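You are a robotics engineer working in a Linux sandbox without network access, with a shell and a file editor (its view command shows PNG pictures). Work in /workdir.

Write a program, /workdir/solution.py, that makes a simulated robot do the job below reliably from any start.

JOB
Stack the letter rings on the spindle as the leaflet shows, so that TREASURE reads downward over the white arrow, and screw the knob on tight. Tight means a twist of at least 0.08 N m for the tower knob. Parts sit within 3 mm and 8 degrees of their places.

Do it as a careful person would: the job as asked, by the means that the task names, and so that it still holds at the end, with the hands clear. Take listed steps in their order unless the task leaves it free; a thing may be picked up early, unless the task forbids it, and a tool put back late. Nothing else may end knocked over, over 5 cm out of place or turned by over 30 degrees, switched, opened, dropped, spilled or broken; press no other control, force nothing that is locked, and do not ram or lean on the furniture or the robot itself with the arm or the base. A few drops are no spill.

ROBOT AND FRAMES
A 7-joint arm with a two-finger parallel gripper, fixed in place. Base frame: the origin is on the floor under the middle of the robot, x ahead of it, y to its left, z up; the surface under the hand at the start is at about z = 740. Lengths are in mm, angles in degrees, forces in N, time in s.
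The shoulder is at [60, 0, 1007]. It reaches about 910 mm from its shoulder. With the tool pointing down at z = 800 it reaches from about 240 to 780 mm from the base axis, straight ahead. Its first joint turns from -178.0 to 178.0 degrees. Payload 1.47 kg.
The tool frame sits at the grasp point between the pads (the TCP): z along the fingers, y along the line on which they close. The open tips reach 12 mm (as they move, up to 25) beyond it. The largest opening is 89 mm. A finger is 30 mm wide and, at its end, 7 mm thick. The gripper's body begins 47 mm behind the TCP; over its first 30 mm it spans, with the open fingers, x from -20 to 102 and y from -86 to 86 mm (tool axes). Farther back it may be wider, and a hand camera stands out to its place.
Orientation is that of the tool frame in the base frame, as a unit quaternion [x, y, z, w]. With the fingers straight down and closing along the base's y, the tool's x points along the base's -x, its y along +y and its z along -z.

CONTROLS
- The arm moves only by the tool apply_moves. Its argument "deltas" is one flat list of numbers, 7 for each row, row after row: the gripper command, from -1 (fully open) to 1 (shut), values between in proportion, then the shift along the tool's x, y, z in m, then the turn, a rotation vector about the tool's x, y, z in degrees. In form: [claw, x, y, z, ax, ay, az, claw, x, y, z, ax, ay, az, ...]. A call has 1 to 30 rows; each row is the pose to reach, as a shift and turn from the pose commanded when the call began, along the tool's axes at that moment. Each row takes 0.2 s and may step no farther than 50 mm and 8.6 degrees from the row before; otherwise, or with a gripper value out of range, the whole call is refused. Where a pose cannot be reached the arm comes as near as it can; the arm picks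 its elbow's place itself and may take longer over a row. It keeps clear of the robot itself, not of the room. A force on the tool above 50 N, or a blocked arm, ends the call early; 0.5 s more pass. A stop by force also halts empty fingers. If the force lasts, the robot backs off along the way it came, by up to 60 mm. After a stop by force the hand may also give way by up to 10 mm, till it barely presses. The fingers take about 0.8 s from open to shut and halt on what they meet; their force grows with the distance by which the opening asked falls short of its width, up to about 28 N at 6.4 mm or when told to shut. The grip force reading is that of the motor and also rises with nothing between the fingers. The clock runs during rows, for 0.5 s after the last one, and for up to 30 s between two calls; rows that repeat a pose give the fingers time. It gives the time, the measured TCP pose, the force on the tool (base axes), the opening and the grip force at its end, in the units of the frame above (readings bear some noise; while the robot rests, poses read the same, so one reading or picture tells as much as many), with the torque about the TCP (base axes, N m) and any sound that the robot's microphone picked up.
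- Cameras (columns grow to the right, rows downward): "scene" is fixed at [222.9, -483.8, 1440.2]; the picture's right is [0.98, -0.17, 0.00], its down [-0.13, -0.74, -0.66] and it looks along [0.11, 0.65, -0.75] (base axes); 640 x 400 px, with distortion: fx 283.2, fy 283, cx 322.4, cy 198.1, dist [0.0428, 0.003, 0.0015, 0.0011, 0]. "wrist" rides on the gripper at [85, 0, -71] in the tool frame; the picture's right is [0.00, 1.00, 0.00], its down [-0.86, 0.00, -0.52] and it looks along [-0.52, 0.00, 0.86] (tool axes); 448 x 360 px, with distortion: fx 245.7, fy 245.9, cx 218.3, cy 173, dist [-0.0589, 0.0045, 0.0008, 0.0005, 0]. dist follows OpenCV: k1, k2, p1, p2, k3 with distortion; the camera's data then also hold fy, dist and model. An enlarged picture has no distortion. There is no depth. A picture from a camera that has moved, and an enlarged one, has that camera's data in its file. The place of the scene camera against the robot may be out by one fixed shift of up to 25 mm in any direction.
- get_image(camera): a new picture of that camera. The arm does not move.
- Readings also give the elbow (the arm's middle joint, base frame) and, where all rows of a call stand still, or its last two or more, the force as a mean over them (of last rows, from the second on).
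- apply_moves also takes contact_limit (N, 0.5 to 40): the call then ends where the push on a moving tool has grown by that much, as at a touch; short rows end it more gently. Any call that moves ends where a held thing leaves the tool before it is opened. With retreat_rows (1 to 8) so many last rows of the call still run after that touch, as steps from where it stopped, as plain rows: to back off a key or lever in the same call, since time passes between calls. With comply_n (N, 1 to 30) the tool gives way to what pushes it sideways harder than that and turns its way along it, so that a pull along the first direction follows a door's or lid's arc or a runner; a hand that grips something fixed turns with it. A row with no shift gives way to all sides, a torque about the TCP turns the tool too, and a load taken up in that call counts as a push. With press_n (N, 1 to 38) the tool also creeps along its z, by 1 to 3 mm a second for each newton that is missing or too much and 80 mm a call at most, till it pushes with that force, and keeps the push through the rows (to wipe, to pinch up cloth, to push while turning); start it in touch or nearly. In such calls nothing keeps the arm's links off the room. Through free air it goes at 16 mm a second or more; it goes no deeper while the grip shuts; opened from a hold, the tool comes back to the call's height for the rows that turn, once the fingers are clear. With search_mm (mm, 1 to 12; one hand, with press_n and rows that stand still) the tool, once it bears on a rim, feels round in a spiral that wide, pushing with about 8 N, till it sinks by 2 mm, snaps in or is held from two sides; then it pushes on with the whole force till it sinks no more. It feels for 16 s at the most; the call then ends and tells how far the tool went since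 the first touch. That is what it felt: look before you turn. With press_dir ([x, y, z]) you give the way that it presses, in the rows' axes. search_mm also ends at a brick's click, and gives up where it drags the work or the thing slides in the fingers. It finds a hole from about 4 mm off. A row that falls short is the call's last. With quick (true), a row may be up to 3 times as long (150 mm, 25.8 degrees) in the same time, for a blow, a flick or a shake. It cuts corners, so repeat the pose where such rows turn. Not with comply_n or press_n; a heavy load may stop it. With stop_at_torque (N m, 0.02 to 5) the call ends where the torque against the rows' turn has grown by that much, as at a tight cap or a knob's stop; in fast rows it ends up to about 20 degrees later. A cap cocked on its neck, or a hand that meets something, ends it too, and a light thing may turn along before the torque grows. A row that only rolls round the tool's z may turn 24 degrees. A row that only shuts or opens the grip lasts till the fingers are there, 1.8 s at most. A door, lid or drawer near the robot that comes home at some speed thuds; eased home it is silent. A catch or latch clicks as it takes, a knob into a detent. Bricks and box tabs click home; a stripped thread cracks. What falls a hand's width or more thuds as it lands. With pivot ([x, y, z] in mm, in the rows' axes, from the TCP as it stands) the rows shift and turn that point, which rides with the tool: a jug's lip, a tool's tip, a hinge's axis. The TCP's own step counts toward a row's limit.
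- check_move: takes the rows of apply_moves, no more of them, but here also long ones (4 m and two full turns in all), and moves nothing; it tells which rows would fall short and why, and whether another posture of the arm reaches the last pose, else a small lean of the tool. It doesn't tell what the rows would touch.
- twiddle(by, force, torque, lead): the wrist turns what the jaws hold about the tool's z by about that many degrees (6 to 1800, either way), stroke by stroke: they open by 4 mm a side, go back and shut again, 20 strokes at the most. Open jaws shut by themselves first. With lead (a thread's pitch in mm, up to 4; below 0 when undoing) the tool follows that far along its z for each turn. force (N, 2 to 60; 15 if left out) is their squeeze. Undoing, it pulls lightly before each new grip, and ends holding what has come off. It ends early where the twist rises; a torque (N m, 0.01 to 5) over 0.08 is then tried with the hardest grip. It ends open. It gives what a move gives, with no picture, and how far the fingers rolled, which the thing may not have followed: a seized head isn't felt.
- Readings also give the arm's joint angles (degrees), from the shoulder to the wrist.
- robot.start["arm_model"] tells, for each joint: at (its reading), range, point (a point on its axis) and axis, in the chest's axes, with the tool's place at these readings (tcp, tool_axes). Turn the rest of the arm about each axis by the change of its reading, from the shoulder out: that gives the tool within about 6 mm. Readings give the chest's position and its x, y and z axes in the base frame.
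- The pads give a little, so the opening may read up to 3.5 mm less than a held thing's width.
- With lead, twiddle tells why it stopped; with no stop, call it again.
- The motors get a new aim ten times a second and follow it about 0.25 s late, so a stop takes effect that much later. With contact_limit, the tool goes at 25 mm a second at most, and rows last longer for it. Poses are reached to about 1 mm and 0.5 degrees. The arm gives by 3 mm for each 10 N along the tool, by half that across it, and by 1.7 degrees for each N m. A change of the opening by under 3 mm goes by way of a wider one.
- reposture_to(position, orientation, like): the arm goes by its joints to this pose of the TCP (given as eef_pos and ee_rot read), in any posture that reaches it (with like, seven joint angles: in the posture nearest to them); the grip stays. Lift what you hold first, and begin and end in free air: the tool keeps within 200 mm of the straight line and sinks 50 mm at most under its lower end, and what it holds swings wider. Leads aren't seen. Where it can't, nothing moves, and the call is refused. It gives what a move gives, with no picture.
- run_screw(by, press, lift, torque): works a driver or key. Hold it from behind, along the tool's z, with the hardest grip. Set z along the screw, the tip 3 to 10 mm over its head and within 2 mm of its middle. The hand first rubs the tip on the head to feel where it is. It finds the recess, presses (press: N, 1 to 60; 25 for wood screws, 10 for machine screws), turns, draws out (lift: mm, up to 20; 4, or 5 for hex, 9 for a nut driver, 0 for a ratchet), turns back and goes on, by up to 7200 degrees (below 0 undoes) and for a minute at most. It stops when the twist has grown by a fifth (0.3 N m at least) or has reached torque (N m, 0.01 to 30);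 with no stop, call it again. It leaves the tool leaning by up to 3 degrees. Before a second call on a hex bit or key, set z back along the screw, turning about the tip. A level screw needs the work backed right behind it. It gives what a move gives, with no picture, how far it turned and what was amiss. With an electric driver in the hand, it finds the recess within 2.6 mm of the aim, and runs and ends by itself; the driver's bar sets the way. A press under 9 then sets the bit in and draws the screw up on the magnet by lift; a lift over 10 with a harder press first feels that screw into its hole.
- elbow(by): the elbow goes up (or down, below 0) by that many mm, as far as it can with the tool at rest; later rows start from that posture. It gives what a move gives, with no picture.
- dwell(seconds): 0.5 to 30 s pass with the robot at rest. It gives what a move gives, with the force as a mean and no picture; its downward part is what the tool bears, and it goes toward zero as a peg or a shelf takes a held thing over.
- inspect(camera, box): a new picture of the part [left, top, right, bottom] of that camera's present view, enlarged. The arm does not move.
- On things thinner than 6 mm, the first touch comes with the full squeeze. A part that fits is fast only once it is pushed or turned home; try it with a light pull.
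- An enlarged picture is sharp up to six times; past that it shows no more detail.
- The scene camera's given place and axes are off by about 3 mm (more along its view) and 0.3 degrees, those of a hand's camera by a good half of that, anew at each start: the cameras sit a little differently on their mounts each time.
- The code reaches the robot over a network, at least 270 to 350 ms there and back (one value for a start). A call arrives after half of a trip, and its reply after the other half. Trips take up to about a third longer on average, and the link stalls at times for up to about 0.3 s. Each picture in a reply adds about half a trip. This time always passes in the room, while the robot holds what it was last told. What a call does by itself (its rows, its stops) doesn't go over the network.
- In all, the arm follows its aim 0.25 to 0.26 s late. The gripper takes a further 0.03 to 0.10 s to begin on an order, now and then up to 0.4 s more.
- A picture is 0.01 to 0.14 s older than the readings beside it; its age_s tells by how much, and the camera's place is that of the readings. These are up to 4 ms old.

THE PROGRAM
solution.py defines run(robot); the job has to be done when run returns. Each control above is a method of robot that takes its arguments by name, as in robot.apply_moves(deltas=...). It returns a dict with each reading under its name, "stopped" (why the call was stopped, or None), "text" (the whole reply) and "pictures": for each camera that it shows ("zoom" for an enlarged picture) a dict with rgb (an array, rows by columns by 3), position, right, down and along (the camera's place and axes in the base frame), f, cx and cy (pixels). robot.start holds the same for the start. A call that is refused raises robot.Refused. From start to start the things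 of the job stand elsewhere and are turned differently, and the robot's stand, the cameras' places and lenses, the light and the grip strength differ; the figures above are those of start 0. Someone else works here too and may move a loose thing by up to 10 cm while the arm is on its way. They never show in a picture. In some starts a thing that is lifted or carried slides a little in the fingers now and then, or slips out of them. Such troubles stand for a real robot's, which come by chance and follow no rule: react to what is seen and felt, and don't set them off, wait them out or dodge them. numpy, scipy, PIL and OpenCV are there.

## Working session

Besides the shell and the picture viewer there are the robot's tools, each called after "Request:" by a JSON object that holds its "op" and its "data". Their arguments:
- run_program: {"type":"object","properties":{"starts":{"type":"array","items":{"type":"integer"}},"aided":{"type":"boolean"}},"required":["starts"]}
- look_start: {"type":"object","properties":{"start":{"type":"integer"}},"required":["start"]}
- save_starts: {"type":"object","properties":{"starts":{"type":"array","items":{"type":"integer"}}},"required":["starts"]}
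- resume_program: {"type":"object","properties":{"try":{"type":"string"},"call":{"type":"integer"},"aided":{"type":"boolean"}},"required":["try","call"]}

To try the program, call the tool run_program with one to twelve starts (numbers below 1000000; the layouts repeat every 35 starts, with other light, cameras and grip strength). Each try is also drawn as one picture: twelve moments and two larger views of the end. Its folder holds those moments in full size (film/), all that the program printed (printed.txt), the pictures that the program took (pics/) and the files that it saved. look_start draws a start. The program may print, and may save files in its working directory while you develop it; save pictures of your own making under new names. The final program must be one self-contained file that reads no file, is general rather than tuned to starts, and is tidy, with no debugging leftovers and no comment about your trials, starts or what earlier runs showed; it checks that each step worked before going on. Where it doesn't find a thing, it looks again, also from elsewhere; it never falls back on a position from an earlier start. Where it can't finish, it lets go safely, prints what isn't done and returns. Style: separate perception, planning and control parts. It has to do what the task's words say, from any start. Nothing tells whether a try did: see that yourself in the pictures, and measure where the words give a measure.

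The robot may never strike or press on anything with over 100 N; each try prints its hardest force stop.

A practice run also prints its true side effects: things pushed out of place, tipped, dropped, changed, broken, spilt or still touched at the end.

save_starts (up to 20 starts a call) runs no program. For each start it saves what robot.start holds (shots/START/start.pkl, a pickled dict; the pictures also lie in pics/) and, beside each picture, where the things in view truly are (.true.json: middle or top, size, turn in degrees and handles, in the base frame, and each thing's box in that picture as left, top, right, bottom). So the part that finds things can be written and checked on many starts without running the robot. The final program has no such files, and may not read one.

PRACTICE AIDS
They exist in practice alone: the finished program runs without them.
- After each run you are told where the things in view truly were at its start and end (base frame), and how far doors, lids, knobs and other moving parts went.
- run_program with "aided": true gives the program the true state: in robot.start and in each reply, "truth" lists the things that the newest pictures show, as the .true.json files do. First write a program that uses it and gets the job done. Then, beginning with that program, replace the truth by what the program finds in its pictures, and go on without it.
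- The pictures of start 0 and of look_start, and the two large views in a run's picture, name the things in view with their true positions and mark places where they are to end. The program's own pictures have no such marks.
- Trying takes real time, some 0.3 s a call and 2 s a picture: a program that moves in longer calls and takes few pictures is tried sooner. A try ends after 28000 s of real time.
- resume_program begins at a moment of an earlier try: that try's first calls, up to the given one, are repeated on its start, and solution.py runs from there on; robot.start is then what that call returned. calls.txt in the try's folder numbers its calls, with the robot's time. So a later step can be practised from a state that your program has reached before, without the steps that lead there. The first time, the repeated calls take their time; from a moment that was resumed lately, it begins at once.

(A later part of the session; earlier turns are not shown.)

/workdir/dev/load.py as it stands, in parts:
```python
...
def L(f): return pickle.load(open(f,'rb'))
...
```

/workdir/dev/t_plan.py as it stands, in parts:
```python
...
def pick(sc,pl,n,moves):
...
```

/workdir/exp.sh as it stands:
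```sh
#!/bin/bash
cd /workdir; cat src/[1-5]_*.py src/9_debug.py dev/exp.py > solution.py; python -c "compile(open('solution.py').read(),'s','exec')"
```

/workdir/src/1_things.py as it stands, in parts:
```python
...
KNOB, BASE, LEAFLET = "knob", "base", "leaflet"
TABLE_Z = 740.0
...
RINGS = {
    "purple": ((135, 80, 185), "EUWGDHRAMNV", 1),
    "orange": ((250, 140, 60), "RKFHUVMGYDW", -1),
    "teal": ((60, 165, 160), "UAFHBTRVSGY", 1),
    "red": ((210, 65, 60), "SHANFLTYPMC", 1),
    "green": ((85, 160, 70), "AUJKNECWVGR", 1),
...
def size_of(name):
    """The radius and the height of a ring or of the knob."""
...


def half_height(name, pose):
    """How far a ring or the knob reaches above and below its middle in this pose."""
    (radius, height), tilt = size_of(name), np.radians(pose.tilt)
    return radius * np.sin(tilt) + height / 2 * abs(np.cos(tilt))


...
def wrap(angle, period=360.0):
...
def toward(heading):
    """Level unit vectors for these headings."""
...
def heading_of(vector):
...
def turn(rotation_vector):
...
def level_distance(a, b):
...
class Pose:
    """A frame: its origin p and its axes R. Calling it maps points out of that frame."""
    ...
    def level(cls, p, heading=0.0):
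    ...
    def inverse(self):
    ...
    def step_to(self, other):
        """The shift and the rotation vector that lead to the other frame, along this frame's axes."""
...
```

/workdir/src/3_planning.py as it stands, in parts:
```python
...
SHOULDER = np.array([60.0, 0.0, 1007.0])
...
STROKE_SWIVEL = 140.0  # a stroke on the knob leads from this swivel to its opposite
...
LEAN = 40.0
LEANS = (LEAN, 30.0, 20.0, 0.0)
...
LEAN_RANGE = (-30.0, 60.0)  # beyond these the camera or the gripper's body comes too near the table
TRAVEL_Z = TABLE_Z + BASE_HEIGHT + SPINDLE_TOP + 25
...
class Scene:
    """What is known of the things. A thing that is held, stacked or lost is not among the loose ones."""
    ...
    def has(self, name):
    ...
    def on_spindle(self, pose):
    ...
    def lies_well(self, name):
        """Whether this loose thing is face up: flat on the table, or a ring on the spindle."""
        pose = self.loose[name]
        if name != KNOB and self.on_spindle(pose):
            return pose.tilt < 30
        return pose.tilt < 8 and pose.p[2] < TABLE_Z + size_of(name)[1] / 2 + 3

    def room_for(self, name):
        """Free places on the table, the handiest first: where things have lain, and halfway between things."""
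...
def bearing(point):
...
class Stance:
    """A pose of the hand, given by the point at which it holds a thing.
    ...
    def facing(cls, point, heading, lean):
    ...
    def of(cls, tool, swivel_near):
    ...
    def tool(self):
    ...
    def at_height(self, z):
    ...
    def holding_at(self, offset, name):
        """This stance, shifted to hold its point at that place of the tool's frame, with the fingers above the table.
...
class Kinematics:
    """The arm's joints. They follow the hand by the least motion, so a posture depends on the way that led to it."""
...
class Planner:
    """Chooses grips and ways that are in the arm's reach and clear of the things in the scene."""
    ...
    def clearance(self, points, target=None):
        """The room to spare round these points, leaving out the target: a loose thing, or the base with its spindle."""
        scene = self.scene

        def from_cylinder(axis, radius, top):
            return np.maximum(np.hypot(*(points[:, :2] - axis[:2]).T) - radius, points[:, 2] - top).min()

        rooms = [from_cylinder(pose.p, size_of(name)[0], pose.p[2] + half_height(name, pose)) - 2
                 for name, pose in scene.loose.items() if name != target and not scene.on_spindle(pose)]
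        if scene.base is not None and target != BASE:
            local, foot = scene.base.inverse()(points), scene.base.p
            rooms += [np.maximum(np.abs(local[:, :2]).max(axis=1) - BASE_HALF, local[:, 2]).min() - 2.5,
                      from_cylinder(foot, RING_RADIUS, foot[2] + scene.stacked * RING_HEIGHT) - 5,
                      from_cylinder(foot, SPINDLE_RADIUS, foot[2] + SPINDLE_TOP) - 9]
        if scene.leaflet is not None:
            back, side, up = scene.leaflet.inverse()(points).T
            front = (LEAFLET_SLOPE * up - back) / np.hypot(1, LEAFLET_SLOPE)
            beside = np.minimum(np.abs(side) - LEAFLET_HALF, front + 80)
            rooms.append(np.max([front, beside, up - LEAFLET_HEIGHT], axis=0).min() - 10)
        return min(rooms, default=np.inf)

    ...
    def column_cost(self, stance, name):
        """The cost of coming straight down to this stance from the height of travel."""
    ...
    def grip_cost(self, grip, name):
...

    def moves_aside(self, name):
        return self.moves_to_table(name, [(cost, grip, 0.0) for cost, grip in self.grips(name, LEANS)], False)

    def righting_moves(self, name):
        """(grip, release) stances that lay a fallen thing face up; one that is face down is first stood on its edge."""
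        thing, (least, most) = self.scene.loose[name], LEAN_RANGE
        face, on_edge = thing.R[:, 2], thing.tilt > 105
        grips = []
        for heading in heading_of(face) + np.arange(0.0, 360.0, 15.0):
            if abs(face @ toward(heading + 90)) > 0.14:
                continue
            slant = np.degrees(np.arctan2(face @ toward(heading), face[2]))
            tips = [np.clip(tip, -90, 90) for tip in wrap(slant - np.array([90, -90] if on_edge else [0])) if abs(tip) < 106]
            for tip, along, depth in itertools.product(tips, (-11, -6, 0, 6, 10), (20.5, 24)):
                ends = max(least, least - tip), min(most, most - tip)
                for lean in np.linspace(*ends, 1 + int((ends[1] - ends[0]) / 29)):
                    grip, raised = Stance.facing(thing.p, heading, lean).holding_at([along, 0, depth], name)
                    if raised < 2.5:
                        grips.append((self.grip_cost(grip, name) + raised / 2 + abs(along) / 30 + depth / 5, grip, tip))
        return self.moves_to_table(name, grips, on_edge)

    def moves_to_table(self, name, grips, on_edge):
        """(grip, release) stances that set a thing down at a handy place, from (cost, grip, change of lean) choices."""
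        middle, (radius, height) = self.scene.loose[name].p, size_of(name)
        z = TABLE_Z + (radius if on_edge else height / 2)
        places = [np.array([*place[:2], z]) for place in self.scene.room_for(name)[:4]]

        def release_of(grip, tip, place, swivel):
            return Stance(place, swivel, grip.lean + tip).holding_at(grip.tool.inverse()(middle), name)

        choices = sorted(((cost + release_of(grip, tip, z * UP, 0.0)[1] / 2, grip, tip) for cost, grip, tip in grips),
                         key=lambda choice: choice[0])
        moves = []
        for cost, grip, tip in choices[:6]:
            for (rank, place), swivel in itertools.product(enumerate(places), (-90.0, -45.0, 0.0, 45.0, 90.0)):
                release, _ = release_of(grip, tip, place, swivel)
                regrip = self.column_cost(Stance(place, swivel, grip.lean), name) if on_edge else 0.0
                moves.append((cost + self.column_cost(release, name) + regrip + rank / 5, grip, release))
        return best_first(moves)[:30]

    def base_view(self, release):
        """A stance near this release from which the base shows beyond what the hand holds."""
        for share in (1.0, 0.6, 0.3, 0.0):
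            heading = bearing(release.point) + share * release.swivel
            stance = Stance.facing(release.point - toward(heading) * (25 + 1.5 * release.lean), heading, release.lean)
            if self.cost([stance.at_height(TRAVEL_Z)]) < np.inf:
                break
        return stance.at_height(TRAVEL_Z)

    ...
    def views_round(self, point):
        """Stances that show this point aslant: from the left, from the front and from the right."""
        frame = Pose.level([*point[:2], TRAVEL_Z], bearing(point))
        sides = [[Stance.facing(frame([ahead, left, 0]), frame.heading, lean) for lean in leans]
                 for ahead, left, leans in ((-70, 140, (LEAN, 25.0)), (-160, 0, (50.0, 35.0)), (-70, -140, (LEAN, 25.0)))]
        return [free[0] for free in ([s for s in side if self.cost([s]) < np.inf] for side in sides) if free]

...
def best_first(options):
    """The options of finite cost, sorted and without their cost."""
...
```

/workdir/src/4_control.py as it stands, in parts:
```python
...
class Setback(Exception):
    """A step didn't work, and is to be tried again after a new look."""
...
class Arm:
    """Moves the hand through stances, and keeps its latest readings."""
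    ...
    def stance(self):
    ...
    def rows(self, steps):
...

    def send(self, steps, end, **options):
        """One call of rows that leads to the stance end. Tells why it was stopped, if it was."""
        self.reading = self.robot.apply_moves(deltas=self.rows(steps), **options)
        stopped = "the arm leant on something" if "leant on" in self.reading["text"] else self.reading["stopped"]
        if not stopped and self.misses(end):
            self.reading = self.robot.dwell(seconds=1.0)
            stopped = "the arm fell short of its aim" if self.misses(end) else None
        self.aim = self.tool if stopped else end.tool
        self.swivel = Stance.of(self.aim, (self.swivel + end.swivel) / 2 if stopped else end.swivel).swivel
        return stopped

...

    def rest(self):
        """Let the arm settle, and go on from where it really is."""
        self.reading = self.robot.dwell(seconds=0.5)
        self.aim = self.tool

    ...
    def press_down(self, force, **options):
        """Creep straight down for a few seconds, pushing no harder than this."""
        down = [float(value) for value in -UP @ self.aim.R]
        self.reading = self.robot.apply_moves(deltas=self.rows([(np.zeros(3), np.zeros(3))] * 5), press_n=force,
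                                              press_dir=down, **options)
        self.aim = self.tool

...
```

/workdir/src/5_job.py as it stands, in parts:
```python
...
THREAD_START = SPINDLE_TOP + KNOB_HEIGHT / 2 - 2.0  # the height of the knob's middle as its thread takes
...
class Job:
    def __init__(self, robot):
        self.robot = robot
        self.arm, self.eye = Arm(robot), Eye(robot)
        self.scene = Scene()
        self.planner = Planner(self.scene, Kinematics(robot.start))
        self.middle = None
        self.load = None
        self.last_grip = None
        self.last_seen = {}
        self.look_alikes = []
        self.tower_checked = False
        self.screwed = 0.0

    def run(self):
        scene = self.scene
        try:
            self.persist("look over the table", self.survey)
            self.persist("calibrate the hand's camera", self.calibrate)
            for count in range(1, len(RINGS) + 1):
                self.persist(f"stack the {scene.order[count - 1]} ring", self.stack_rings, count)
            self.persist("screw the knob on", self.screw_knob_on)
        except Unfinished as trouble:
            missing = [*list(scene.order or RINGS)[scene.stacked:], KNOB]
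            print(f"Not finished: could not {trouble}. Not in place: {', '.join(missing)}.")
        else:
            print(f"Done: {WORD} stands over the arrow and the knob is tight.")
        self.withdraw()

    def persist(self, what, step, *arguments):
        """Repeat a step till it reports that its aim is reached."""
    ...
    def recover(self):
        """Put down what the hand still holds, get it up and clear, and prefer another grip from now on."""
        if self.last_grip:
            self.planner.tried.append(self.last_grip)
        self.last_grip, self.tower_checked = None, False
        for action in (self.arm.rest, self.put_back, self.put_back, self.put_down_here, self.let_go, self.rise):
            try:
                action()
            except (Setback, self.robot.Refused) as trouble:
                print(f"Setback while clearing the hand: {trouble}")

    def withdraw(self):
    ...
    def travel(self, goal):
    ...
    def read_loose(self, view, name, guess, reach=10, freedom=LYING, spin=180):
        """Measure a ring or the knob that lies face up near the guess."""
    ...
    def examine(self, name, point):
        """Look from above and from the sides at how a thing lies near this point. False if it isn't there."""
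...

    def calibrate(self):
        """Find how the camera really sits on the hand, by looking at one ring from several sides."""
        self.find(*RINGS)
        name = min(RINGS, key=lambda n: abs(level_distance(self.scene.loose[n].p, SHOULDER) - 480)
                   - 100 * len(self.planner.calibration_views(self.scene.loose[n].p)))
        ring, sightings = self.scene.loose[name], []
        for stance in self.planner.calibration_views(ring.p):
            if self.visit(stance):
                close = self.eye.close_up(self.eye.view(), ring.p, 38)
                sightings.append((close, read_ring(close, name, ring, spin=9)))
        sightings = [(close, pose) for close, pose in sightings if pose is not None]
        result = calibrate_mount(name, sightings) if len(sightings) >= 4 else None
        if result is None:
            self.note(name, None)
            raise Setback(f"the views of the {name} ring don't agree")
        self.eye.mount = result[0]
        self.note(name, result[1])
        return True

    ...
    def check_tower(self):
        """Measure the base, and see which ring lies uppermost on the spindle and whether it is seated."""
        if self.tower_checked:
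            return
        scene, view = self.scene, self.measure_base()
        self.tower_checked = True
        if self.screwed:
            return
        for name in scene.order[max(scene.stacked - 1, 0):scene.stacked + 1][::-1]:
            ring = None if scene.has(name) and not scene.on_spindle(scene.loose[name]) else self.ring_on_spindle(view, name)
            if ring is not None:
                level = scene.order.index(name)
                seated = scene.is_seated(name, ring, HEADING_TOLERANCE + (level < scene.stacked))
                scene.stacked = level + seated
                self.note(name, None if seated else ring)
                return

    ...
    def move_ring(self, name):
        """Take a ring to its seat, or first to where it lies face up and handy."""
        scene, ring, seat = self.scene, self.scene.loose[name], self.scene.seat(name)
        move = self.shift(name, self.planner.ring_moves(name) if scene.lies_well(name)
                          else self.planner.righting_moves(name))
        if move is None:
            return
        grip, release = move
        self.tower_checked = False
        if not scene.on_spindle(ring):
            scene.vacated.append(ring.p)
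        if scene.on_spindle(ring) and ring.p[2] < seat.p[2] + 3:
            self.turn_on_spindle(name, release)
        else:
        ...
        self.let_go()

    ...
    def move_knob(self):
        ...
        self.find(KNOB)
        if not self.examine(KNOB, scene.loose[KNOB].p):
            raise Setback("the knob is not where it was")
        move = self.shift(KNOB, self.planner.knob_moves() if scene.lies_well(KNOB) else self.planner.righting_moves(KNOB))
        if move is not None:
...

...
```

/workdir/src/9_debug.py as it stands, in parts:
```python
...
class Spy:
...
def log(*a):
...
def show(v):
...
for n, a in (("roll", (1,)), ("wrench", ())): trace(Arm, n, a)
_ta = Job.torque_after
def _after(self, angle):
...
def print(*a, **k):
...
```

```bash
cd /workdir; python - <<'E'
def sub(f, a, b):
    s=open(f).read(); assert s.count(a)==1, (f,a,s.count(a)); open(f,'w').write(s.replace(a,b))
T,P,C,J='src/1_things.py','src/3_planning.py','src/4_control.py','src/5_job.py'
sub(T,'''def half_height(name, pose):
    """How far a ring or the knob reaches above and below its middle in this pose."""
    (radius, height), tilt = size_of(name), np.radians(pose.tilt)
    return radius * np.sin(tilt) + height / 2 * abs(np.cos(tilt))
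''','''def half_height(name, tilt):
    """How far a ring or the knob reaches above and below its middle at this tilt."""
    radius, height = size_of(name)
    return radius * abs(np.sin(np.radians(tilt))) + height / 2 * abs(np.cos(np.radians(tilt)))
''')
sub('src/2_perception.py','half_height(name, pose)','half_height(name, pose.tilt)')
sub(P,'half_height(name, pose)','half_height(name, pose.tilt)')
s=open(P).read(); a=s.index('    def moves_aside('); b=s.index('    def base_view(')
s=s[:a]+'''    def moves_aside(self, name):
        return self.moves_to_table(name, [(cost, grip, 0.0, 0.0) for cost, grip in self.grips(name, LEANS)])

    def righting_moves(self, name):
        """(grip, release) stances that lay a fallen thing face up; one that is face down is first stood on its edge.

        Then those that take it, much as it lies, to a handier place."""
        tilt = self.scene.loose[name].tilt
        for slants in ((0,), (30, -30)) if tilt < 105 else ((90, -90),):
            yield from self.tipping_moves(name, slants)
        yield from self.tipping_moves(name, (90, -90) if tilt < 135 else (180,))

    def tipping_moves(self, name, slants):
        """(grip, release) stances that set a thing down with its top slanted by one of these angles."""
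        thing, (least, most) = self.scene.loose[name], LEAN_RANGE
        face, grips = thing.R[:, 2], []
        for heading, slant in itertools.product(heading_of(face) + np.arange(0.0, 360.0, 15.0), slants):
            tip = wrap(np.degrees(np.arctan2(face @ toward(heading), face[2])) - slant)
            if abs(face @ toward(heading + 90)) > 0.14 or abs(tip) > 105:
                continue
            tip = np.clip(tip, least - most, most - least)
            ends = max(least, least - tip), min(most, most - tip)
            leans = np.linspace(*ends, 1 + int((ends[1] - ends[0]) / 14))
            for lean, along, depth in itertools.product(leans, (-11, -6, 0, 6, 10), (20.5, 24)):
                grip, raised = Stance.facing(thing.p, heading, lean).holding_at([along, 0, depth], name)
                if raised < 2.5:
                    grips.append((self.grip_cost(grip, name) + raised / 2 + abs(along) / 30 + depth / 5, grip, tip, slant))
        return self.moves_to_table(name, grips)

    def moves_to_table(self, name, grips):
        """(grip, release) stances that set a thing down at a handy place.

        Each choice of grips gives its cost, its stance, the change of the hand's lean and the thing's slant after it."""
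        middle, places = self.scene.loose[name].p, self.scene.room_for(name)[:4]

        def release_of(grip, tip, slant, place, swivel):
            point = np.array([*place[:2], TABLE_Z + half_height(name, slant)])
            return Stance(point, swivel, grip.lean + tip).holding_at(grip.tool.inverse()(middle), name)

        choices = sorted(((cost + release_of(*choice, middle, 0.0)[1] / 2, *choice) for cost, *choice in grips),
                         key=lambda choice: choice[0])
        moves = []
        for cost, grip, tip, slant in choices[:6]:
            for (rank, place), swivel in itertools.product(enumerate(places), (-90.0, -45.0, 0.0, 45.0, 90.0)):
                release, _ = release_of(grip, tip, slant, place, swivel)
                regrip = self.column_cost(replace(release, lean=grip.lean), name) if abs(slant) == 90 else 0.0
                moves.append((cost + self.column_cost(release, name) + regrip + rank / 5, grip, release))
        return best_first(moves)[:30]

'''+s[b:]
open(P,'w').write(s)
sub(P,'''        """Stances that show this point aslant: from the left, from the front and from the right."""
        frame = Pose.level([*point[:2], TRAVEL_Z], bearing(point))
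        sides = [[Stance.facing(frame([ahead, left, 0]), frame.heading, lean) for lean in leans]
                 for ahead, left, leans in ((-70, 140, (LEAN, 25.0)), (-160, 0, (50.0, 35.0)), (-70, -140, (LEAN, 25.0)))]
''','''        """Stances that show this point aslant: from the left, from the front or the back, and from the right."""
        frame = Pose.level([*point[:2], TRAVEL_Z], bearing(point))
        flank, front = ((-70, LEAN), (-70, 25.0), (0, 15.0), (40, 0.0)), ((-160, 50.0), (-160, 35.0), (60, 0.0))
        sides = [[Stance.facing(frame([ahead, left, 0]), frame.heading, lean) for ahead, lean in choices]
                 for left, choices in ((140, flank), (0, front), (-140, flank))]
''')
s=open(C).read(); a=s.index('    def send('); b=s.index('    def rest(')
s=s[:a]+'''    def apply(self, steps, **options):
        """One call of rows. Tells why it was stopped, if it was."""
        self.reading = self.robot.apply_moves(deltas=self.rows(steps), **options)
        return "the arm leant on something" if "leant on" in self.reading["text"] else self.reading["stopped"]

    def send(self, steps, end, **options):
        """Rows that lead to the stance end; a small miss is made good. Tells why they were stopped, if they were."""
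        stopped = self.apply(steps, **options)
        if not stopped and self.miss(end) > 6:
            self.rest()
            if 6 < self.miss(end) < 16:
                stopped = self.apply([self.aim.step_to(end.tool)] * 3, **options)
            if not stopped and self.miss(end) > 6:
                stopped = "the arm fell short of its aim"
        self.aim = self.tool if stopped else end.tool
        self.swivel = Stance.of(self.aim, (self.swivel + end.swivel) / 2 if stopped else end.swivel).swivel
        return stopped

    def miss(self, stance):
        """How far the hand is from this stance, with a degree counted as 2 mm."""
        shift, angles = self.tool.step_to(stance.tool)
        return max(np.linalg.norm(shift), 2 * np.linalg.norm(angles))

'''+s[b:]
open(C,'w').write(s)
sub(C,'''        self.reading = self.robot.apply_moves(deltas=self.rows([(np.zeros(3), np.zeros(3))] * 5), press_n=force,
                                              press_dir=down, **options)
''','''        self.apply([(np.zeros(3), np.zeros(3))] * 5, press_n=force, press_dir=down, **options)
''')
sub(J,'''        self.tower_checked = False
        self.screwed = 0.0

    def run''','''        self.tower_checked = False
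        self.in_doubt = False
        self.screwed = 0.0

    def run''')
sub(J,'''        self.last_grip, self.tower_checked = None, False
''','''        self.last_grip, self.tower_checked, self.in_doubt = None, False, True
''')
sub(J,'''        scene, ring, seat = self.scene, self.scene.loose[name], self.scene.seat(name)
        move =''','''        scene = self.scene
        if self.in_doubt and not scene.on_spindle(scene.loose[name]):
            self.make_sure_of(name)
        ring, seat = scene.loose[name], scene.seat(name)
        move =''')
sub(J,'''        if not self.examine(KNOB, scene.loose[KNOB].p):
            raise Setback("the knob is not where it was")
''','''        self.make_sure_of(KNOB)
''')
sub(J,'''    def calibrate(self):''','''    def make_sure_of(self, name):
        """From one side alone, a thing that leans or lies on its side can look as if it lay well."""
        if not self.examine(name, self.scene.loose[name].p):
            raise Setback(f"the {name} is not where it was")
        self.in_doubt = False

    def calibrate(self):''')
E
./build.sh; cat > dev/t_right2.py <<'E'
NOMAIN=1
exec(open('dev/t_plan.py').read())
rng=np.random.default_rng(int(sys.argv[1])); bad=0;tot=0;steps=[]
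for s in (0,2,3,4,5,6,9,18,22,26,27,29,32,33):
    start=L(f'shots/{s}/start.pkl'); kin=Kinematics(start)
    T=json.load(open(f'shots/{s}/pics/000_scene.true.json')); T=T if isinstance(T,list) else T['things']
    th=[t for t in T if 'ring' in t['name'] or 'knob' in t['name']]; b=[t for t in T if 'base' in t['name']][0]
    for rep in range(3):
        sc=Scene(); pl=Planner(sc,kin)
        sc.loose={n:Pose.level(np.array(t['centre'])+[0,0,.5*(n!=KNOB)],t['yaw']-90) for n,t in zip(list(RINGS)+[KNOB],th)}
        sc.base=Pose.level([*b['centre'][:2],765],b['yaw']-90); sc.leaflet=Pose.level([b['centre'][0]+181,b['centre'][1],740]); sc.order=list(RINGS)
        k=int(rng.integers(0,9)); n=(sc.order+[KNOB])[k]
        for m in sc.order[:k]: sc.vacated.append(sc.loose.pop(m).p); sc.stacked+=1
        sc.vacated.append(sc.loose[n].p); tilt=rng.choice([90,180])
        while True:
            p=sc.base.p+[*rng.normal(0,110,2),0]; p[2]=740+half_height(n,tilt)
            if np.abs(p-sc.base.p)[:2].max()>53+size_of(n)[0] and p[0]<sc.leaflet.p[0]-30 and all(level_distance(p,q.p)>50 for m,q in sc.loose.items() if m!=n): break
        sc.loose[n]=Pose.level(p,rng.uniform(0,360))*Pose([0,0,0],turn([tilt,0,0])); out=[]; t0=time.time()
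        for j in range(6):
            if sc.lies_well(n): break
            i,g,r,low=pick(sc,pl,n,pl.righting_moves(n))
            if i is None: out.append('NONE'); break
            q=r.tool*g.tool.inverse()*sc.loose[n]; out.append(f'#{i} l{g.lean:.0f}>{r.lean:.0f} t{q.tilt:.0f}')
            sc.loose[n]=Pose.level([*q.p[:2],740+half_height(n,0)]) if q.tilt<45 else q
        ok=sc.lies_well(n); tot+=1; bad+=not ok; steps.append(len(out)-(tilt==180))
        if not ok or len(out)>1+(tilt==180): print(s,n,tilt,(p-sc.base.p)[:2].round(),f'r{level_distance(p,SHOULDER):.0f} v{len(pl.views_round(p))}',' | '.join(out),f'{time.time()-t0:.0f}s',flush=True)
print(bad,tot,np.bincount(np.maximum(steps,0)))
E
(python dev/t_right2.py 1 > /tmp/r1.txt 2>&1 & python dev/t_right2.py 2 > /tmp/r2.txt 2>&1; wait); cat /tmp/r1.txt /tmp/r2.txt | cut -c1-170
```

```text
0 green 180 [90. 36.] r669 v3 #0 l0>0 t180 | #0 l-30>60 t90 | #0 l-30>60 t0 14s
0 teal 90 [ 60. -81.] r607 v3 #0 l0>0 t90 | #0 l30>-30 t30 12s
9 orange 90 [ 95. -14.] r692 v3 #0 l15>15 t90 | #0 l30>-30 t30 11s
26 blue 180 [25. 77.] r718 v3 NONE 5s
29 red 90 [122.  18.] r668 v3 #0 l15>15 t90 | #0 l-30>60 t0 8s
1 42 [ 1 37  4]
3 knob 90 [ 14. 119.] r591 v3 #0 l0>0 t90 | #0 l30>-30 t30 8s
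6 green 90 [-100.   21.] r502 v3 #1 l60>60 t90 | #0 l60>-30 t0 9s
9 red 90 [ 17. -92.] r590 v3 #0 l30>30 t90 | #0 l-30>60 t0 10s
9 pink 90 [-48. -77.] r536 v3 #0 l30>30 t90 | #0 l-30>60 t0 8s
22 blue 180 [84.  5.] r652 v3 #0 l0>0 t180 | #0 l-30>60 t90 | #0 l-30>60 t0 10s
22 purple 90 [-18.  80.] r588 v3 NONE 8s
32 yellow 180 [ 82. -31.] r688 v3 #0 l0>0 t180 | #0 l-30>60 t90 | #0 l-30>60 t0 12s
1 42 [ 0 36  6]
```

```bash
cd /workdir; python - <<'E'
f='src/9_debug.py'; s=open(f).read()
s=s.replace('_ta = Job.torque_after','''_miss = Arm.miss
def _m(self, stance):
    r = _miss(self, stance)
    if r > 6: log("MISS", f"{r:.1f}", show(stance))
    return r
Arm.miss = _m
_ta = Job.torque_after''')
open(f,'w').write(s)
E
cat > ms.sh <<'E'
#!/bin/bash
for d in runs/$1_start*; do echo -n "== ${d#runs/}"; grep "PRINT" $d/log.txt | sed -E 's/ t[0-9]+ w[0-9]+\] PRINT/]/; s/Setback while trying to [^:]*:/!!/; s/\.0//g; s/\(\[[0-9]+, -?[0-9]+, (772|785|798|811)\], 0\)(, )?//g; s/stopped in row [0-9]+: //; s/OK .*/OK/' | cut -c1-62 | awk '{k=$0; sub(/^[^ ]* /,"",k); if(k==p){n++} else {if(n>0) printf " x%d", n+1; n=0; printf "%s%s", ($2=="MESS"?"\n":" | "), $0}; p=k} END {print ""}' | cut -c1-420; done
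E
chmod +x ms.sh; ./exp.sh
```

```text
(no output)
```

Request:
{"op": "run_program", "data": {"starts": [0,3,5,27,30,33,9,12], "aided": true}}

```text
start 0: the program ran to its end; ended at 1234 s after 623 calls; force stops 0; side effects: none; picture: runs/029_start0/film.png
truly, at the start (base frame, mm): letter ring middle [626.0, 64.0, 746.0], turned 75.0 degrees; letter ring middle [591.0, 364.0, 746.0], turned -49.0 degrees; letter ring middle [364.0, 112.0, 746.0], turned 136.0 degrees; letter ring middle [436.0, 221.0, 746.0], turned -20.0 degrees; letter ring middle [710.0, 332.0, 746.0], turned 87.0 degrees; letter ring middle [445.0, 4.0, 746.0], turned 26.0 degrees; letter ring middle [466.0, 98.0, 746.0], turned -133.0 degrees; letter ring middle [477.0, 471.0, 746.0], turned -86.0 degrees; tower knob middle [603.0, -115.0, 749.0], turned 5.0 degrees; code tower base middle [595.0, 200.0, 811.0], turned -90.0 degrees
truly, at the end (base frame, mm): letter ring middle [594.0, 199.0, 772.0], turned -92.0 degrees; letter ring middle [593.0, 199.0, 785.0], turned -92.0 degrees; letter ring middle [594.0, 199.0, 798.0], turned -92.0 degrees; letter ring middle [594.0, 199.0, 811.0], turned -93.0 degrees; letter ring middle [710.0, 332.0, 746.0], turned 87.0 degrees; letter ring middle [445.0, 4.0, 746.0], turned 26.0 degrees; letter ring middle [466.0, 98.0, 746.0], turned -133.0 degrees; letter ring middle [477.0, 471.0, 746.0], turned -86.0 degrees; tower knob middle [594.0, 199.0, 888.0], turned -37.0 degrees; code tower base middle [594.0, 199.0, 811.0], turned -92.0 degrees

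start 3: the program ran to its end; ended at 1149 s after 580 calls; force stops 0; side effects: none; picture: runs/029_start3/film.png
truly, at the start (base frame, mm): letter ring middle [563.0, -15.0, 746.0], turned 120.0 degrees; letter ring middle [522.0, 377.0, 746.0], turned -112.0 degrees; letter ring middle [454.0, 41.0, 746.0], turned -44.0 degrees; letter ring middle [601.0, 293.0, 746.0], turned 128.0 degrees; letter ring middle [650.0, 379.0, 746.0], turned -44.0 degrees; letter ring middle [656.0, -227.0, 746.0], turned -72.0 degrees; letter ring middle [545.0, -138.0, 746.0], turned 93.0 degrees; letter ring middle [435.0, 125.0, 746.0], turned -158.0 degrees; tower knob middle [718.0, -106.0, 749.0], turned -1.0 degrees; code tower base middle [595.0, 100.0, 811.0], turned -90.0 degrees
truly, at the end (base frame, mm): letter ring middle [595.0, 100.0, 772.0], turned -90.0 degrees; letter ring middle [595.0, 100.0, 785.0], turned -90.0 degrees; letter ring middle [595.0, 100.0, 798.0], turned -90.0 degrees; letter ring middle [595.0, 100.0, 811.0], turned -90.0 degrees; letter ring middle [650.0, 379.0, 746.0], turned -44.0 degrees; letter ring middle [656.0, -227.0, 746.0], turned -72.0 degrees; letter ring middle [545.0, -138.0, 746.0], turned 93.0 degrees; letter ring middle [435.0, 125.0, 746.0], turned -158.0 degrees; tower knob middle [595.0, 100.0, 888.0], turned -113.0 degrees; code tower base middle [595.0, 100.0, 811.0], turned -90.0 degrees; leaflet middle [848.0, 173.0, 873.0], turned -88.0 degrees

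start 5: the program ran to its end; ended at 1341 s after 735 calls; force stops 0; side effects: none; picture: runs/029_start5/film.png
truly, at the start (base frame, mm): letter ring middle [673.0, -275.0, 746.0], turned 104.0 degrees; letter ring middle [609.0, 93.0, 746.0], turned -128.0 degrees; letter ring middle [720.0, -74.0, 746.0], turned -54.0 degrees; letter ring middle [486.0, 87.0, 746.0], turned -67.0 degrees; letter ring middle [461.0, -55.0, 746.0], turned -166.0 degrees; letter ring middle [526.0, -337.0, 746.0], turned 179.0 degrees; letter ring middle [457.0, -206.0, 746.0], turned 169.0 degrees; letter ring middle [699.0, 21.0, 746.0], turned 13.0 degrees; tower knob middle [722.0, 119.0, 749.0], turned -13.0 degrees; code tower base middle [595.0, -100.0, 811.0], turned -90.0 degrees
truly, at the end (base frame, mm): letter ring middle [595.0, -100.0, 772.0], turned -90.0 degrees; letter ring middle [595.0, -100.0, 785.0], turned -90.0 degrees; letter ring middle [595.0, -100.0, 798.0], turned -90.0 degrees; letter ring middle [595.0, -100.0, 811.0], turned -90.0 degrees; letter ring middle [461.0, -55.0, 746.0], turned -166.0 degrees; letter ring middle [526.0, -337.0, 746.0], turned 179.0 degrees; letter ring middle [457.0, -206.0, 746.0], turned 169.0 degrees; letter ring middle [699.0, 21.0, 746.0], turned 13.0 degrees; tower knob middle [595.0, -100.0, 888.0], turned 44.0 degrees; code tower base middle [595.0, -100.0, 811.0], turned -90.0 degrees; leaflet middle [869.0, -100.0, 873.0], turned -90.0 degrees

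start 27: the program ran to its end; ended at 1529 s after 746 calls; force stops 0; side effects: none; picture: runs/029_start27/film.png
truly, at the start (base frame, mm): letter ring middle [390.0, 60.0, 746.0], turned -143.0 degrees; letter ring middle [355.0, 291.0, 746.0], turned 90.0 degrees; letter ring middle [538.0, 63.0, 746.0], turned 124.0 degrees; letter ring middle [421.0, 148.0, 746.0], turned 101.0 degrees; letter ring middle [718.0, 175.0, 746.0], turned -82.0 degrees; letter ring middle [725.0, -81.0, 746.0], turned -135.0 degrees; letter ring middle [547.0, -39.0, 746.0], turned -107.0 degrees; letter ring middle [379.0, 392.0, 746.0], turned -138.0 degrees; tower knob middle [667.0, 298.0, 749.0], turned 21.0 degrees; code tower base middle [595.0, 200.0, 811.0], turned -90.0 degrees
truly, at the end (base frame, mm): letter ring middle [595.0, 200.0, 772.0], turned -90.0 degrees; letter ring middle [595.0, 200.0, 785.0], turned -90.0 degrees; letter ring middle [595.0, 200.0, 798.0], turned -90.0 degrees; letter ring middle [595.0, 200.0, 811.0], turned -88.0 degrees; letter ring middle [718.0, 175.0, 746.0], turned -82.0 degrees; letter ring middle [725.0, -81.0, 746.0], turned -135.0 degrees; letter ring middle [547.0, -39.0, 746.0], turned -107.0 degrees; letter ring middle [379.0, 392.0, 746.0], turned -138.0 degrees; tower knob middle [595.0, 200.0, 888.0], turned 17.0 degrees; code tower base middle [595.0, 200.0, 811.0], turned -90.0 degrees

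start 30: the program ran to its end; ended at 2811 s after 1328 calls; force stops 0; side effects: wj ring red on the floor; picture: runs/029_start30/film.png
truly, at the start (base frame, mm): letter ring middle [662.0, 330.0, 746.0], turned -176.0 degrees; letter ring middle [466.0, 233.0, 746.0], turned -78.0 degrees; letter ring middle [511.0, -41.0, 746.0], turned -50.0 degrees; letter ring middle [571.0, 468.0, 746.0], turned -101.0 degrees; letter ring middle [705.0, 192.0, 746.0], turned 42.0 degrees; letter ring middle [659.0, 38.0, 746.0], turned 83.0 degrees; letter ring middle [549.0, 331.0, 746.0], turned 95.0 degrees; letter ring middle [697.0, 414.0, 746.0], turned -95.0 degrees; tower knob middle [485.0, 80.0, 749.0], turned 139.0 degrees; code tower base middle [595.0, 200.0, 811.0], turned -90.0 degrees
truly, at the end (base frame, mm): letter ring middle [595.0, 200.0, 772.0], turned -90.0 degrees; letter ring middle [595.0, 200.0, 785.0], turned -90.0 degrees; letter ring middle [595.0, 200.0, 798.0], turned -90.0 degrees; letter ring middle [705.0, 192.0, 746.0], turned 42.0 degrees; letter ring middle [659.0, 38.0, 746.0], turned 83.0 degrees; letter ring middle [549.0, 331.0, 746.0], turned 95.0 degrees; letter ring middle [697.0, 414.0, 746.0], turned -95.0 degrees; tower knob middle [595.0, 200.0, 888.0], turned -74.0 degrees; code tower base middle [595.0, 200.0, 811.0], turned -90.0 degrees

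start 33: the program ran to its end; ended at 1145 s after 619 calls; force stops 0; side effects: none; picture: runs/029_start33/film.png
truly, at the start (base frame, mm): letter ring middle [664.0, 69.0, 746.0], turned -9.0 degrees; letter ring middle [626.0, 337.0, 746.0], turned 26.0 degrees; letter ring middle [395.0, 58.0, 746.0], turned -104.0 degrees; letter ring middle [711.0, 266.0, 746.0], turned 116.0 degrees; letter ring middle [388.0, 264.0, 746.0], turned 109.0 degrees; letter ring middle [513.0, 47.0, 746.0], turned -39.0 degrees; letter ring middle [676.0, -41.0, 746.0], turned 118.0 degrees; letter ring middle [469.0, 151.0, 746.0], turned 174.0 degrees; tower knob middle [725.0, 99.0, 749.0], turned 169.0 degrees; type block middle [480.0, -249.0, 756.0], turned -86.0 degrees; type block middle [536.0, -249.0, 756.0], turned -90.0 degrees; code tower base middle [595.0, 200.0, 811.0], turned -90.0 degrees
truly, at the end (base frame, mm): letter ring middle [595.0, 200.0, 772.0], turned -89.0 degrees; letter ring middle [595.0, 200.0, 785.0], turned -90.0 degrees; letter ring middle [595.0, 200.0, 798.0], turned -90.0 degrees; letter ring middle [595.0, 200.0, 811.0], turned -90.0 degrees; letter ring middle [388.0, 264.0, 746.0], turned 109.0 degrees; letter ring middle [513.0, 47.0, 746.0], turned -39.0 degrees; letter ring middle [676.0, -41.0, 746.0], turned 118.0 degrees; letter ring middle [469.0, 151.0, 746.0], turned 174.0 degrees; tower knob middle [595.0, 200.0, 888.0], turned 105.0 degrees; code tower base middle [595.0, 200.0, 811.0], turned -90.0 degrees

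start 9: the program ran to its end; ended at 1913 s after 875 calls; force stops 0; side effects: wj ring teal on the floor; picture: runs/029_start9/film.png
truly, at the start (base frame, mm): letter ring middle [708.0, 260.0, 746.0], turned 168.0 degrees; letter ring middle [684.0, 444.0, 746.0], turned -33.0 degrees; letter ring middle [588.0, 155.0, 746.0], turned -56.0 degrees; letter ring middle [629.0, 604.0, 746.0], turned 137.0 degrees; letter ring middle [490.0, 398.0, 746.0], turned -133.0 degrees; letter ring middle [395.0, 144.0, 746.0], turned 60.0 degrees; letter ring middle [490.0, 85.0, 746.0], turned -150.0 degrees; letter ring middle [715.0, 342.0, 746.0], turned -67.0 degrees; tower knob middle [578.0, -3.0, 749.0], turned -167.0 degrees; type block middle [480.0, -149.0, 756.0], turned -86.0 degrees; type block middle [536.0, -149.0, 756.0], turned -90.0 degrees; code tower base middle [595.0, 300.0, 811.0], turned -90.0 degrees
truly, at the end (base frame, mm): letter ring middle [595.0, 300.0, 772.0], turned -89.0 degrees; letter ring middle [595.0, 300.0, 785.0], turned -90.0 degrees; letter ring middle [629.0, 604.0, 746.0], turned 137.0 degrees; letter ring middle [490.0, 399.0, 746.0], turned -133.0 degrees; letter ring middle [395.0, 144.0, 746.0], turned 60.0 degrees; letter ring middle [490.0, 85.0, 746.0], turned -150.0 degrees; letter ring middle [715.0, 342.0, 746.0], turned -67.0 degrees; tower knob middle [595.0, 300.0, 888.0], turned -125.0 degrees; code tower base middle [595.0, 300.0, 811.0], turned -90.0 degrees

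start 12: the program ran to its end; ended at 1316 s after 674 calls; force stops 0; side effects: none; picture: runs/029_start12/film.png
truly, at the start (base frame, mm): letter ring middle [644.0, -209.0, 746.0], turned -158.0 degrees; letter ring middle [698.0, -82.0, 746.0], turned 35.0 degrees; letter ring middle [666.0, -368.0, 746.0], turned -159.0 degrees; letter ring middle [404.0, -172.0, 746.0], turned -26.0 degrees; letter ring middle [573.0, 54.0, 746.0], turned -85.0 degrees; letter ring middle [564.0, -299.0, 746.0], turned -87.0 degrees; letter ring middle [488.0, -206.0, 746.0], turned -135.0 degrees; letter ring middle [687.0, 31.0, 746.0], turned -47.0 degrees; tower knob middle [749.0, 125.0, 749.0], turned 70.0 degrees; code tower base middle [595.0, -100.0, 811.0], turned -90.0 degrees; leaflet middle [872.0, -151.0, 873.0], turned -87.0 degrees
truly, at the end (base frame, mm): letter ring middle [594.0, -101.0, 772.0], turned -91.0 degrees; letter ring middle [594.0, -101.0, 785.0], turned -91.0 degrees; letter ring middle [594.0, -101.0, 798.0], turned -91.0 degrees; letter ring middle [594.0, -101.0, 811.0], turned -91.0 degrees; letter ring middle [573.0, 54.0, 746.0], turned -85.0 degrees; letter ring middle [564.0, -299.0, 746.0], turned -87.0 degrees; letter ring middle [488.0, -206.0, 746.0], turned -135.0 degrees; letter ring middle [687.0, 31.0, 746.0], turned -47.0 degrees; tower knob middle [594.0, -101.0, 888.0], turned -135.0 degrees; code tower base middle [594.0, -101.0, 811.0], turned -91.0 degrees
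```

```bash
cd /workdir; ./ms.sh 029; grep -c MISS runs/029_*/log.txt | sed 's/runs.029_start//; s/.log.txt//' | tr '\n' ' '
```

```text
== 029_start0
[35] MESS purple baseedge | [44] MESSFAIL Setback('the purple is not where it was') | [99] OK
[99] MESS orange edge | [112] MESSED [([596, -20, 746], 180)] | [196] !! the held thing left the tool; the commanded pose is n | [249] OK
[249] MESS teal ring | [266] MESSED [([430, 191, 756], 27)] | [343] OK
[343] MESS red down | [365] MESSED [] | [476] OK
[476] MESS knob ring | [490] MESSED [([427, 85, 755], 90)] | [621] OK
== 029_start12
[40] MESS purple basetop | [57] MESSED [] | [100] !! the held thing left the tool; the commanded pose is n | [160] OK
[160] MESS orange ring | [160] MESSFAIL IndexError('list index out of range') | [193] !! the held thing left the tool; the commanded pose is n | [324] OK
[324] MESS teal baseedge | [340] MESSED [] | [382] !! the held thing left the tool; the commanded pose is n | [440] OK
[440] MESS red spindle | [456] MESSED [([466, 125, 746], 180)] | [569] OK
[569] MESS knob edge | [582] MESSED [([476, 131, 755], 90)] | [672] OK
== 029_start27
[40] MESS purple spindle | [56] MESSED [([325, 223, 746], 180)] | [176] OK
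[176] MESS orange down | [198] MESSED [] | [238] !! the held thing left the tool; the commanded pose is n | [350] OK
[350] MESS teal basetop | [366] MESSED [([560, 184, 787], 43)] | [455] OK
[455] MESS red baseedge | [472] MESSED [([473, 182, 746], 180)] | [585] OK
[585] MESS knob down | [608] MESSED [([421, 265, 749], 180)] | [744] OK
== 029_start3
[36] MESS purple edge | [49] MESSED [([480, 251, 763], 90)] | [140] OK
[140] MESS orange ring | [163] MESSED [([537, -108, 756], 27)] | [251] OK
[251] MESS teal basetop | [260] MESSFAIL Setback('the teal is not where it was') | [314] OK
[314] MESS red baseedge | [330] MESSED [([579, 214, 746], 180)] | [447] OK
[447] MESS knob basetop | [464] MESSED [([566, 126, 775], 0)] | [578] OK
== 029_start30
[35] MESS purple down | [56] MESSED [([583, 2, 746], 180)] | [166] OK
[166] MESS orange edge | [179] MESSED [([584, 4, 764], 90)] | [272] OK
[272] MESS teal ring | [291] MESSED [([532, 307, 757], 27)] | [377] OK
[377] MESS red spindle | [396] MESSED [([73, -1040, 114], 105)] | [431] !! not found: red x14 | [926] UNFINISHED stack red
[926] MESS knob baseedge | [944] MESSED [([195, 213, 749], 180)] | [1111] !! not found: knob | [1326] OK
== 029_start33
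[36] MESS purple spindle | [52] MESSED [([446, 72, 746], 180)] | [162] OK
[162] MESS orange down | [167] MESSFAIL Setback('the held thing left the tool; the comm | [245] OK
[245] MESS teal baseedge | [264] MESSED [] | [356] OK
[356] MESS red basetop | [372] MESSED [] | [424] OK
[424] MESS knob spindle | [438] MESSED [([561, 178, 775], 180)] | [469] !! no grip is in reach | [617] OK
== 029_start5
[34] MESS purple baseedge | [54] MESSED [] | [141] OK
[141] MESS orange ring | [157] MESSED [([494, -92, 746], 180)] | [284] OK
[284] MESS teal edge | [295] MESSED [([592, 99, 764], 90)] | [389] OK
[389] MESS red spindle | [405] MESSED [([411, 67, 746], 180)] | [522] OK
[522] MESS knob spindle | [536] MESSED [([502, 317, 755], 90)] | [733] OK
== 029_start9
[34] MESS purple ring | [46] MESSFAIL Setback('there is no free way for the hand') | [117] OK
[117] MESS orange baseedge | [129] MESSFAIL Setback('the orange is not where it was') | [180] OK
[180] MESS teal spindle | [196] MESSED [([-19, 1009, 24], 90)] | [234] !! not found: teal x14 | [705] UNFINISHED stack teal
[705] MESS knob down | [730] MESSED [([446, 274, 749], 180)] | [873] OK
0:0 12:0 27:0 3:0 30:0 33:2 5:0 9:0 
```

```bash
cd /workdir; python - <<'E'
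def sub(f, a, b):
    s=open(f).read(); assert s.count(a)==1, (f,a,s.count(a)); open(f,'w').write(s.replace(a,b))
T,P,C,J='src/1_things.py','src/3_planning.py','src/4_control.py','src/5_job.py'
sub(P,'''        """Whether this loose thing is face up: flat on the table, or a ring on the spindle."""
        pose = self.loose[name]
        if name != KNOB and self.on_spindle(pose):
''','''        """Whether this loose thing is face up, flat on the table or on the spindle."""
        pose = self.loose[name]
        if self.on_spindle(pose):
''')
sub(J,'''        """Measure the base, and see which ring lies uppermost on the spindle and whether it is seated."""
''','''        """Measure the base, and see what lies uppermost on the spindle and, if it is a ring, whether it is seated."""
''')
sub(J,'''        if self.screwed:
            return
        for name in scene.order''','''        if self.screwed:
            return
        if not scene.has(KNOB) and self.read_loose(view, KNOB, Pose(scene.base([0, 0, THREAD_START])), reach=4):
            return
        for name in scene.order''')
sub(J,'''        if self.in_doubt and not scene.on_spindle(scene.loose[name]):
            self.make_sure_of(name)
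''','''        if self.in_doubt:
            self.make_sure_of(name)
''')
sub(J,'''        if not self.examine(name, self.scene.loose[name].p):
            raise''','''        pose = self.scene.loose[name]
        if not self.scene.on_spindle(pose) and not self.examine(name, pose.p):
            raise''')
E
cat > dev/exp_mess.py < dev/exp.py; cat > dev/exp.py <<'E'

def run(robot):
    global SPY
    SPY = Spy(robot); J = Job(SPY); arm, sc, pl = J.arm, J.scene, J.planner
    J.persist("a", J.survey); J.persist("b", J.calibrate)
    J.persist("c", J.stack_rings, 1)
    orig = J.start_thread
    def dropper():
        J.start_thread = orig
        seat = Stance(sc.base([0, 0, THREAD_START]), STROKE_SWIVEL); J.travel(seat); arm.rest()
        if int(abs(SPY.start["eef_pos"][1]) * 10) % 2: arm.move(seat.at_height(seat.point[2] + 9))
        log("PRINT MESS knob", arm.stance.point); arm.grip(50.0); arm.grip(0.0)
        raise Setback("dropped")
    J.start_thread = dropper
    try:
        J.persist("knob", lambda: J.check_tower() or J.move_knob() or J.screwed); log("PRINT OK knob")
    except Unfinished as e: log("PRINT UNFINISHED", e)
    J.withdraw()
E
./exp.sh; sed -n '/def take/,/def holds/p' src/5_job.py | head -5
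```

```text
    def take(self, name, grip):
        """Come down on a thing, watching it on the way, and grip it. False if it isn't as planned any more."""
        arm, scene, planned = self.arm, self.scene, self.scene.loose[name]
        threaded, watched = scene.on_spindle(planned), scene.lies_well(name)
        arm.width = open_width(name)
```

Request:
{"op": "run_program", "data": {"starts": [2,4,6], "aided": true}}

```text
start 2: the program ran to its end; ended at 264 s after 139 calls; force stops 0; side effects: none; picture: runs/030_start2/film.png
truly, at the start (base frame, mm): letter ring middle [723.0, -152.0, 746.0], turned 119.0 degrees; letter ring middle [559.0, 22.0, 746.0], turned -92.0 degrees; letter ring middle [498.0, -90.0, 746.0], turned 172.0 degrees; letter ring middle [695.0, -341.0, 746.0], turned -151.0 degrees; letter ring middle [697.0, 119.0, 746.0], turned 163.0 degrees; letter ring middle [384.0, -212.0, 746.0], turned -154.0 degrees; letter ring middle [615.0, -403.0, 746.0], turned 5.0 degrees; letter ring middle [706.0, -60.0, 746.0], turned -29.0 degrees; tower knob middle [689.0, -271.0, 749.0], turned 148.0 degrees; code tower base middle [595.0, -200.0, 811.0], turned -90.0 degrees
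truly, at the end (base frame, mm): letter ring middle [592.0, -200.0, 772.0], turned -90.0 degrees; letter ring middle [559.0, 22.0, 746.0], turned -92.0 degrees; letter ring middle [498.0, -90.0, 746.0], turned 172.0 degrees; letter ring middle [695.0, -341.0, 746.0], turned -151.0 degrees; letter ring middle [697.0, 119.0, 746.0], turned 163.0 degrees; letter ring middle [384.0, -212.0, 746.0], turned -154.0 degrees; letter ring middle [615.0, -403.0, 746.0], turned 5.0 degrees; letter ring middle [706.0, -60.0, 746.0], turned -29.0 degrees; tower knob middle [593.0, -200.0, 888.0], turned 154.0 degrees; code tower base middle [593.0, -200.0, 811.0], turned -90.0 degrees

start 4: the program ran to its end; ended at 345 s after 188 calls; force stops 0; side effects: none; picture: runs/030_start4/film.png
truly, at the start (base frame, mm): letter ring middle [558.0, 101.0, 746.0], turned 68.0 degrees; letter ring middle [693.0, 361.0, 746.0], turned -154.0 degrees; letter ring middle [445.0, 4.0, 746.0], turned -136.0 degrees; letter ring middle [674.0, 114.0, 746.0], turned 31.0 degrees; letter ring middle [390.0, 178.0, 746.0], turned -94.0 degrees; letter ring middle [623.0, -49.0, 746.0], turned 90.0 degrees; letter ring middle [496.0, 382.0, 746.0], turned 68.0 degrees; letter ring middle [517.0, 540.0, 746.0], turned -80.0 degrees; tower knob middle [424.0, 279.0, 749.0], turned -162.0 degrees; code tower base middle [595.0, 250.0, 811.0], turned -90.0 degrees
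truly, at the end (base frame, mm): letter ring middle [591.0, 251.0, 772.0], turned -89.0 degrees; letter ring middle [693.0, 361.0, 746.0], turned -154.0 degrees; letter ring middle [445.0, 4.0, 746.0], turned -136.0 degrees; letter ring middle [674.0, 114.0, 746.0], turned 31.0 degrees; letter ring middle [390.0, 178.0, 746.0], turned -94.0 degrees; letter ring middle [623.0, -49.0, 746.0], turned 90.0 degrees; letter ring middle [496.0, 382.0, 746.0], turned 68.0 degrees; letter ring middle [517.0, 540.0, 746.0], turned -80.0 degrees; tower knob middle [590.0, 251.0, 888.0], turned 140.0 degrees; code tower base middle [590.0, 251.0, 811.0], turned -90.0 degrees

start 6: the program ran to its end; ended at 304 s after 171 calls; force stops 0; side effects: none; picture: runs/030_start6/film.png
truly, at the start (base frame, mm): letter ring middle [628.0, -276.0, 746.0], turned -13.0 degrees; letter ring middle [643.0, -23.0, 746.0], turned -98.0 degrees; letter ring middle [528.0, -71.0, 746.0], turned 46.0 degrees; letter ring middle [642.0, 62.0, 746.0], turned -51.0 degrees; letter ring middle [705.0, 155.0, 746.0], turned -97.0 degrees; letter ring middle [770.0, -392.0, 746.0], turned 164.0 degrees; letter ring middle [452.0, -252.0, 746.0], turned -7.0 degrees; letter ring middle [525.0, 105.0, 746.0], turned 150.0 degrees; tower knob middle [727.0, -23.0, 749.0], turned 28.0 degrees; type block middle [530.0, -599.0, 756.0], turned -86.0 degrees; type block middle [586.0, -599.0, 756.0], turned -90.0 degrees; type block middle [530.0, -652.0, 756.0], turned -86.0 degrees; code tower base middle [645.0, -150.0, 811.0], turned -90.0 degrees; type block middle [586.0, -652.0, 756.0], turned -89.0 degrees; type block middle [642.0, -599.0, 756.0], turned -88.0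 degrees
truly, at the end (base frame, mm): letter ring middle [644.0, -151.0, 772.0], turned -91.0 degrees; letter ring middle [643.0, -23.0, 746.0], turned -98.0 degrees; letter ring middle [528.0, -71.0, 746.0], turned 46.0 degrees; letter ring middle [642.0, 62.0, 746.0], turned -51.0 degrees; letter ring middle [705.0, 155.0, 746.0], turned -97.0 degrees; letter ring middle [770.0, -392.0, 746.0], turned 164.0 degrees; letter ring middle [452.0, -252.0, 746.0], turned -7.0 degrees; letter ring middle [525.0, 105.0, 746.0], turned 150.0 degrees; tower knob middle [643.0, -151.0, 888.0], turned -98.0 degrees; code tower base middle [643.0, -151.0, 811.0], turned -91.0 degrees
```

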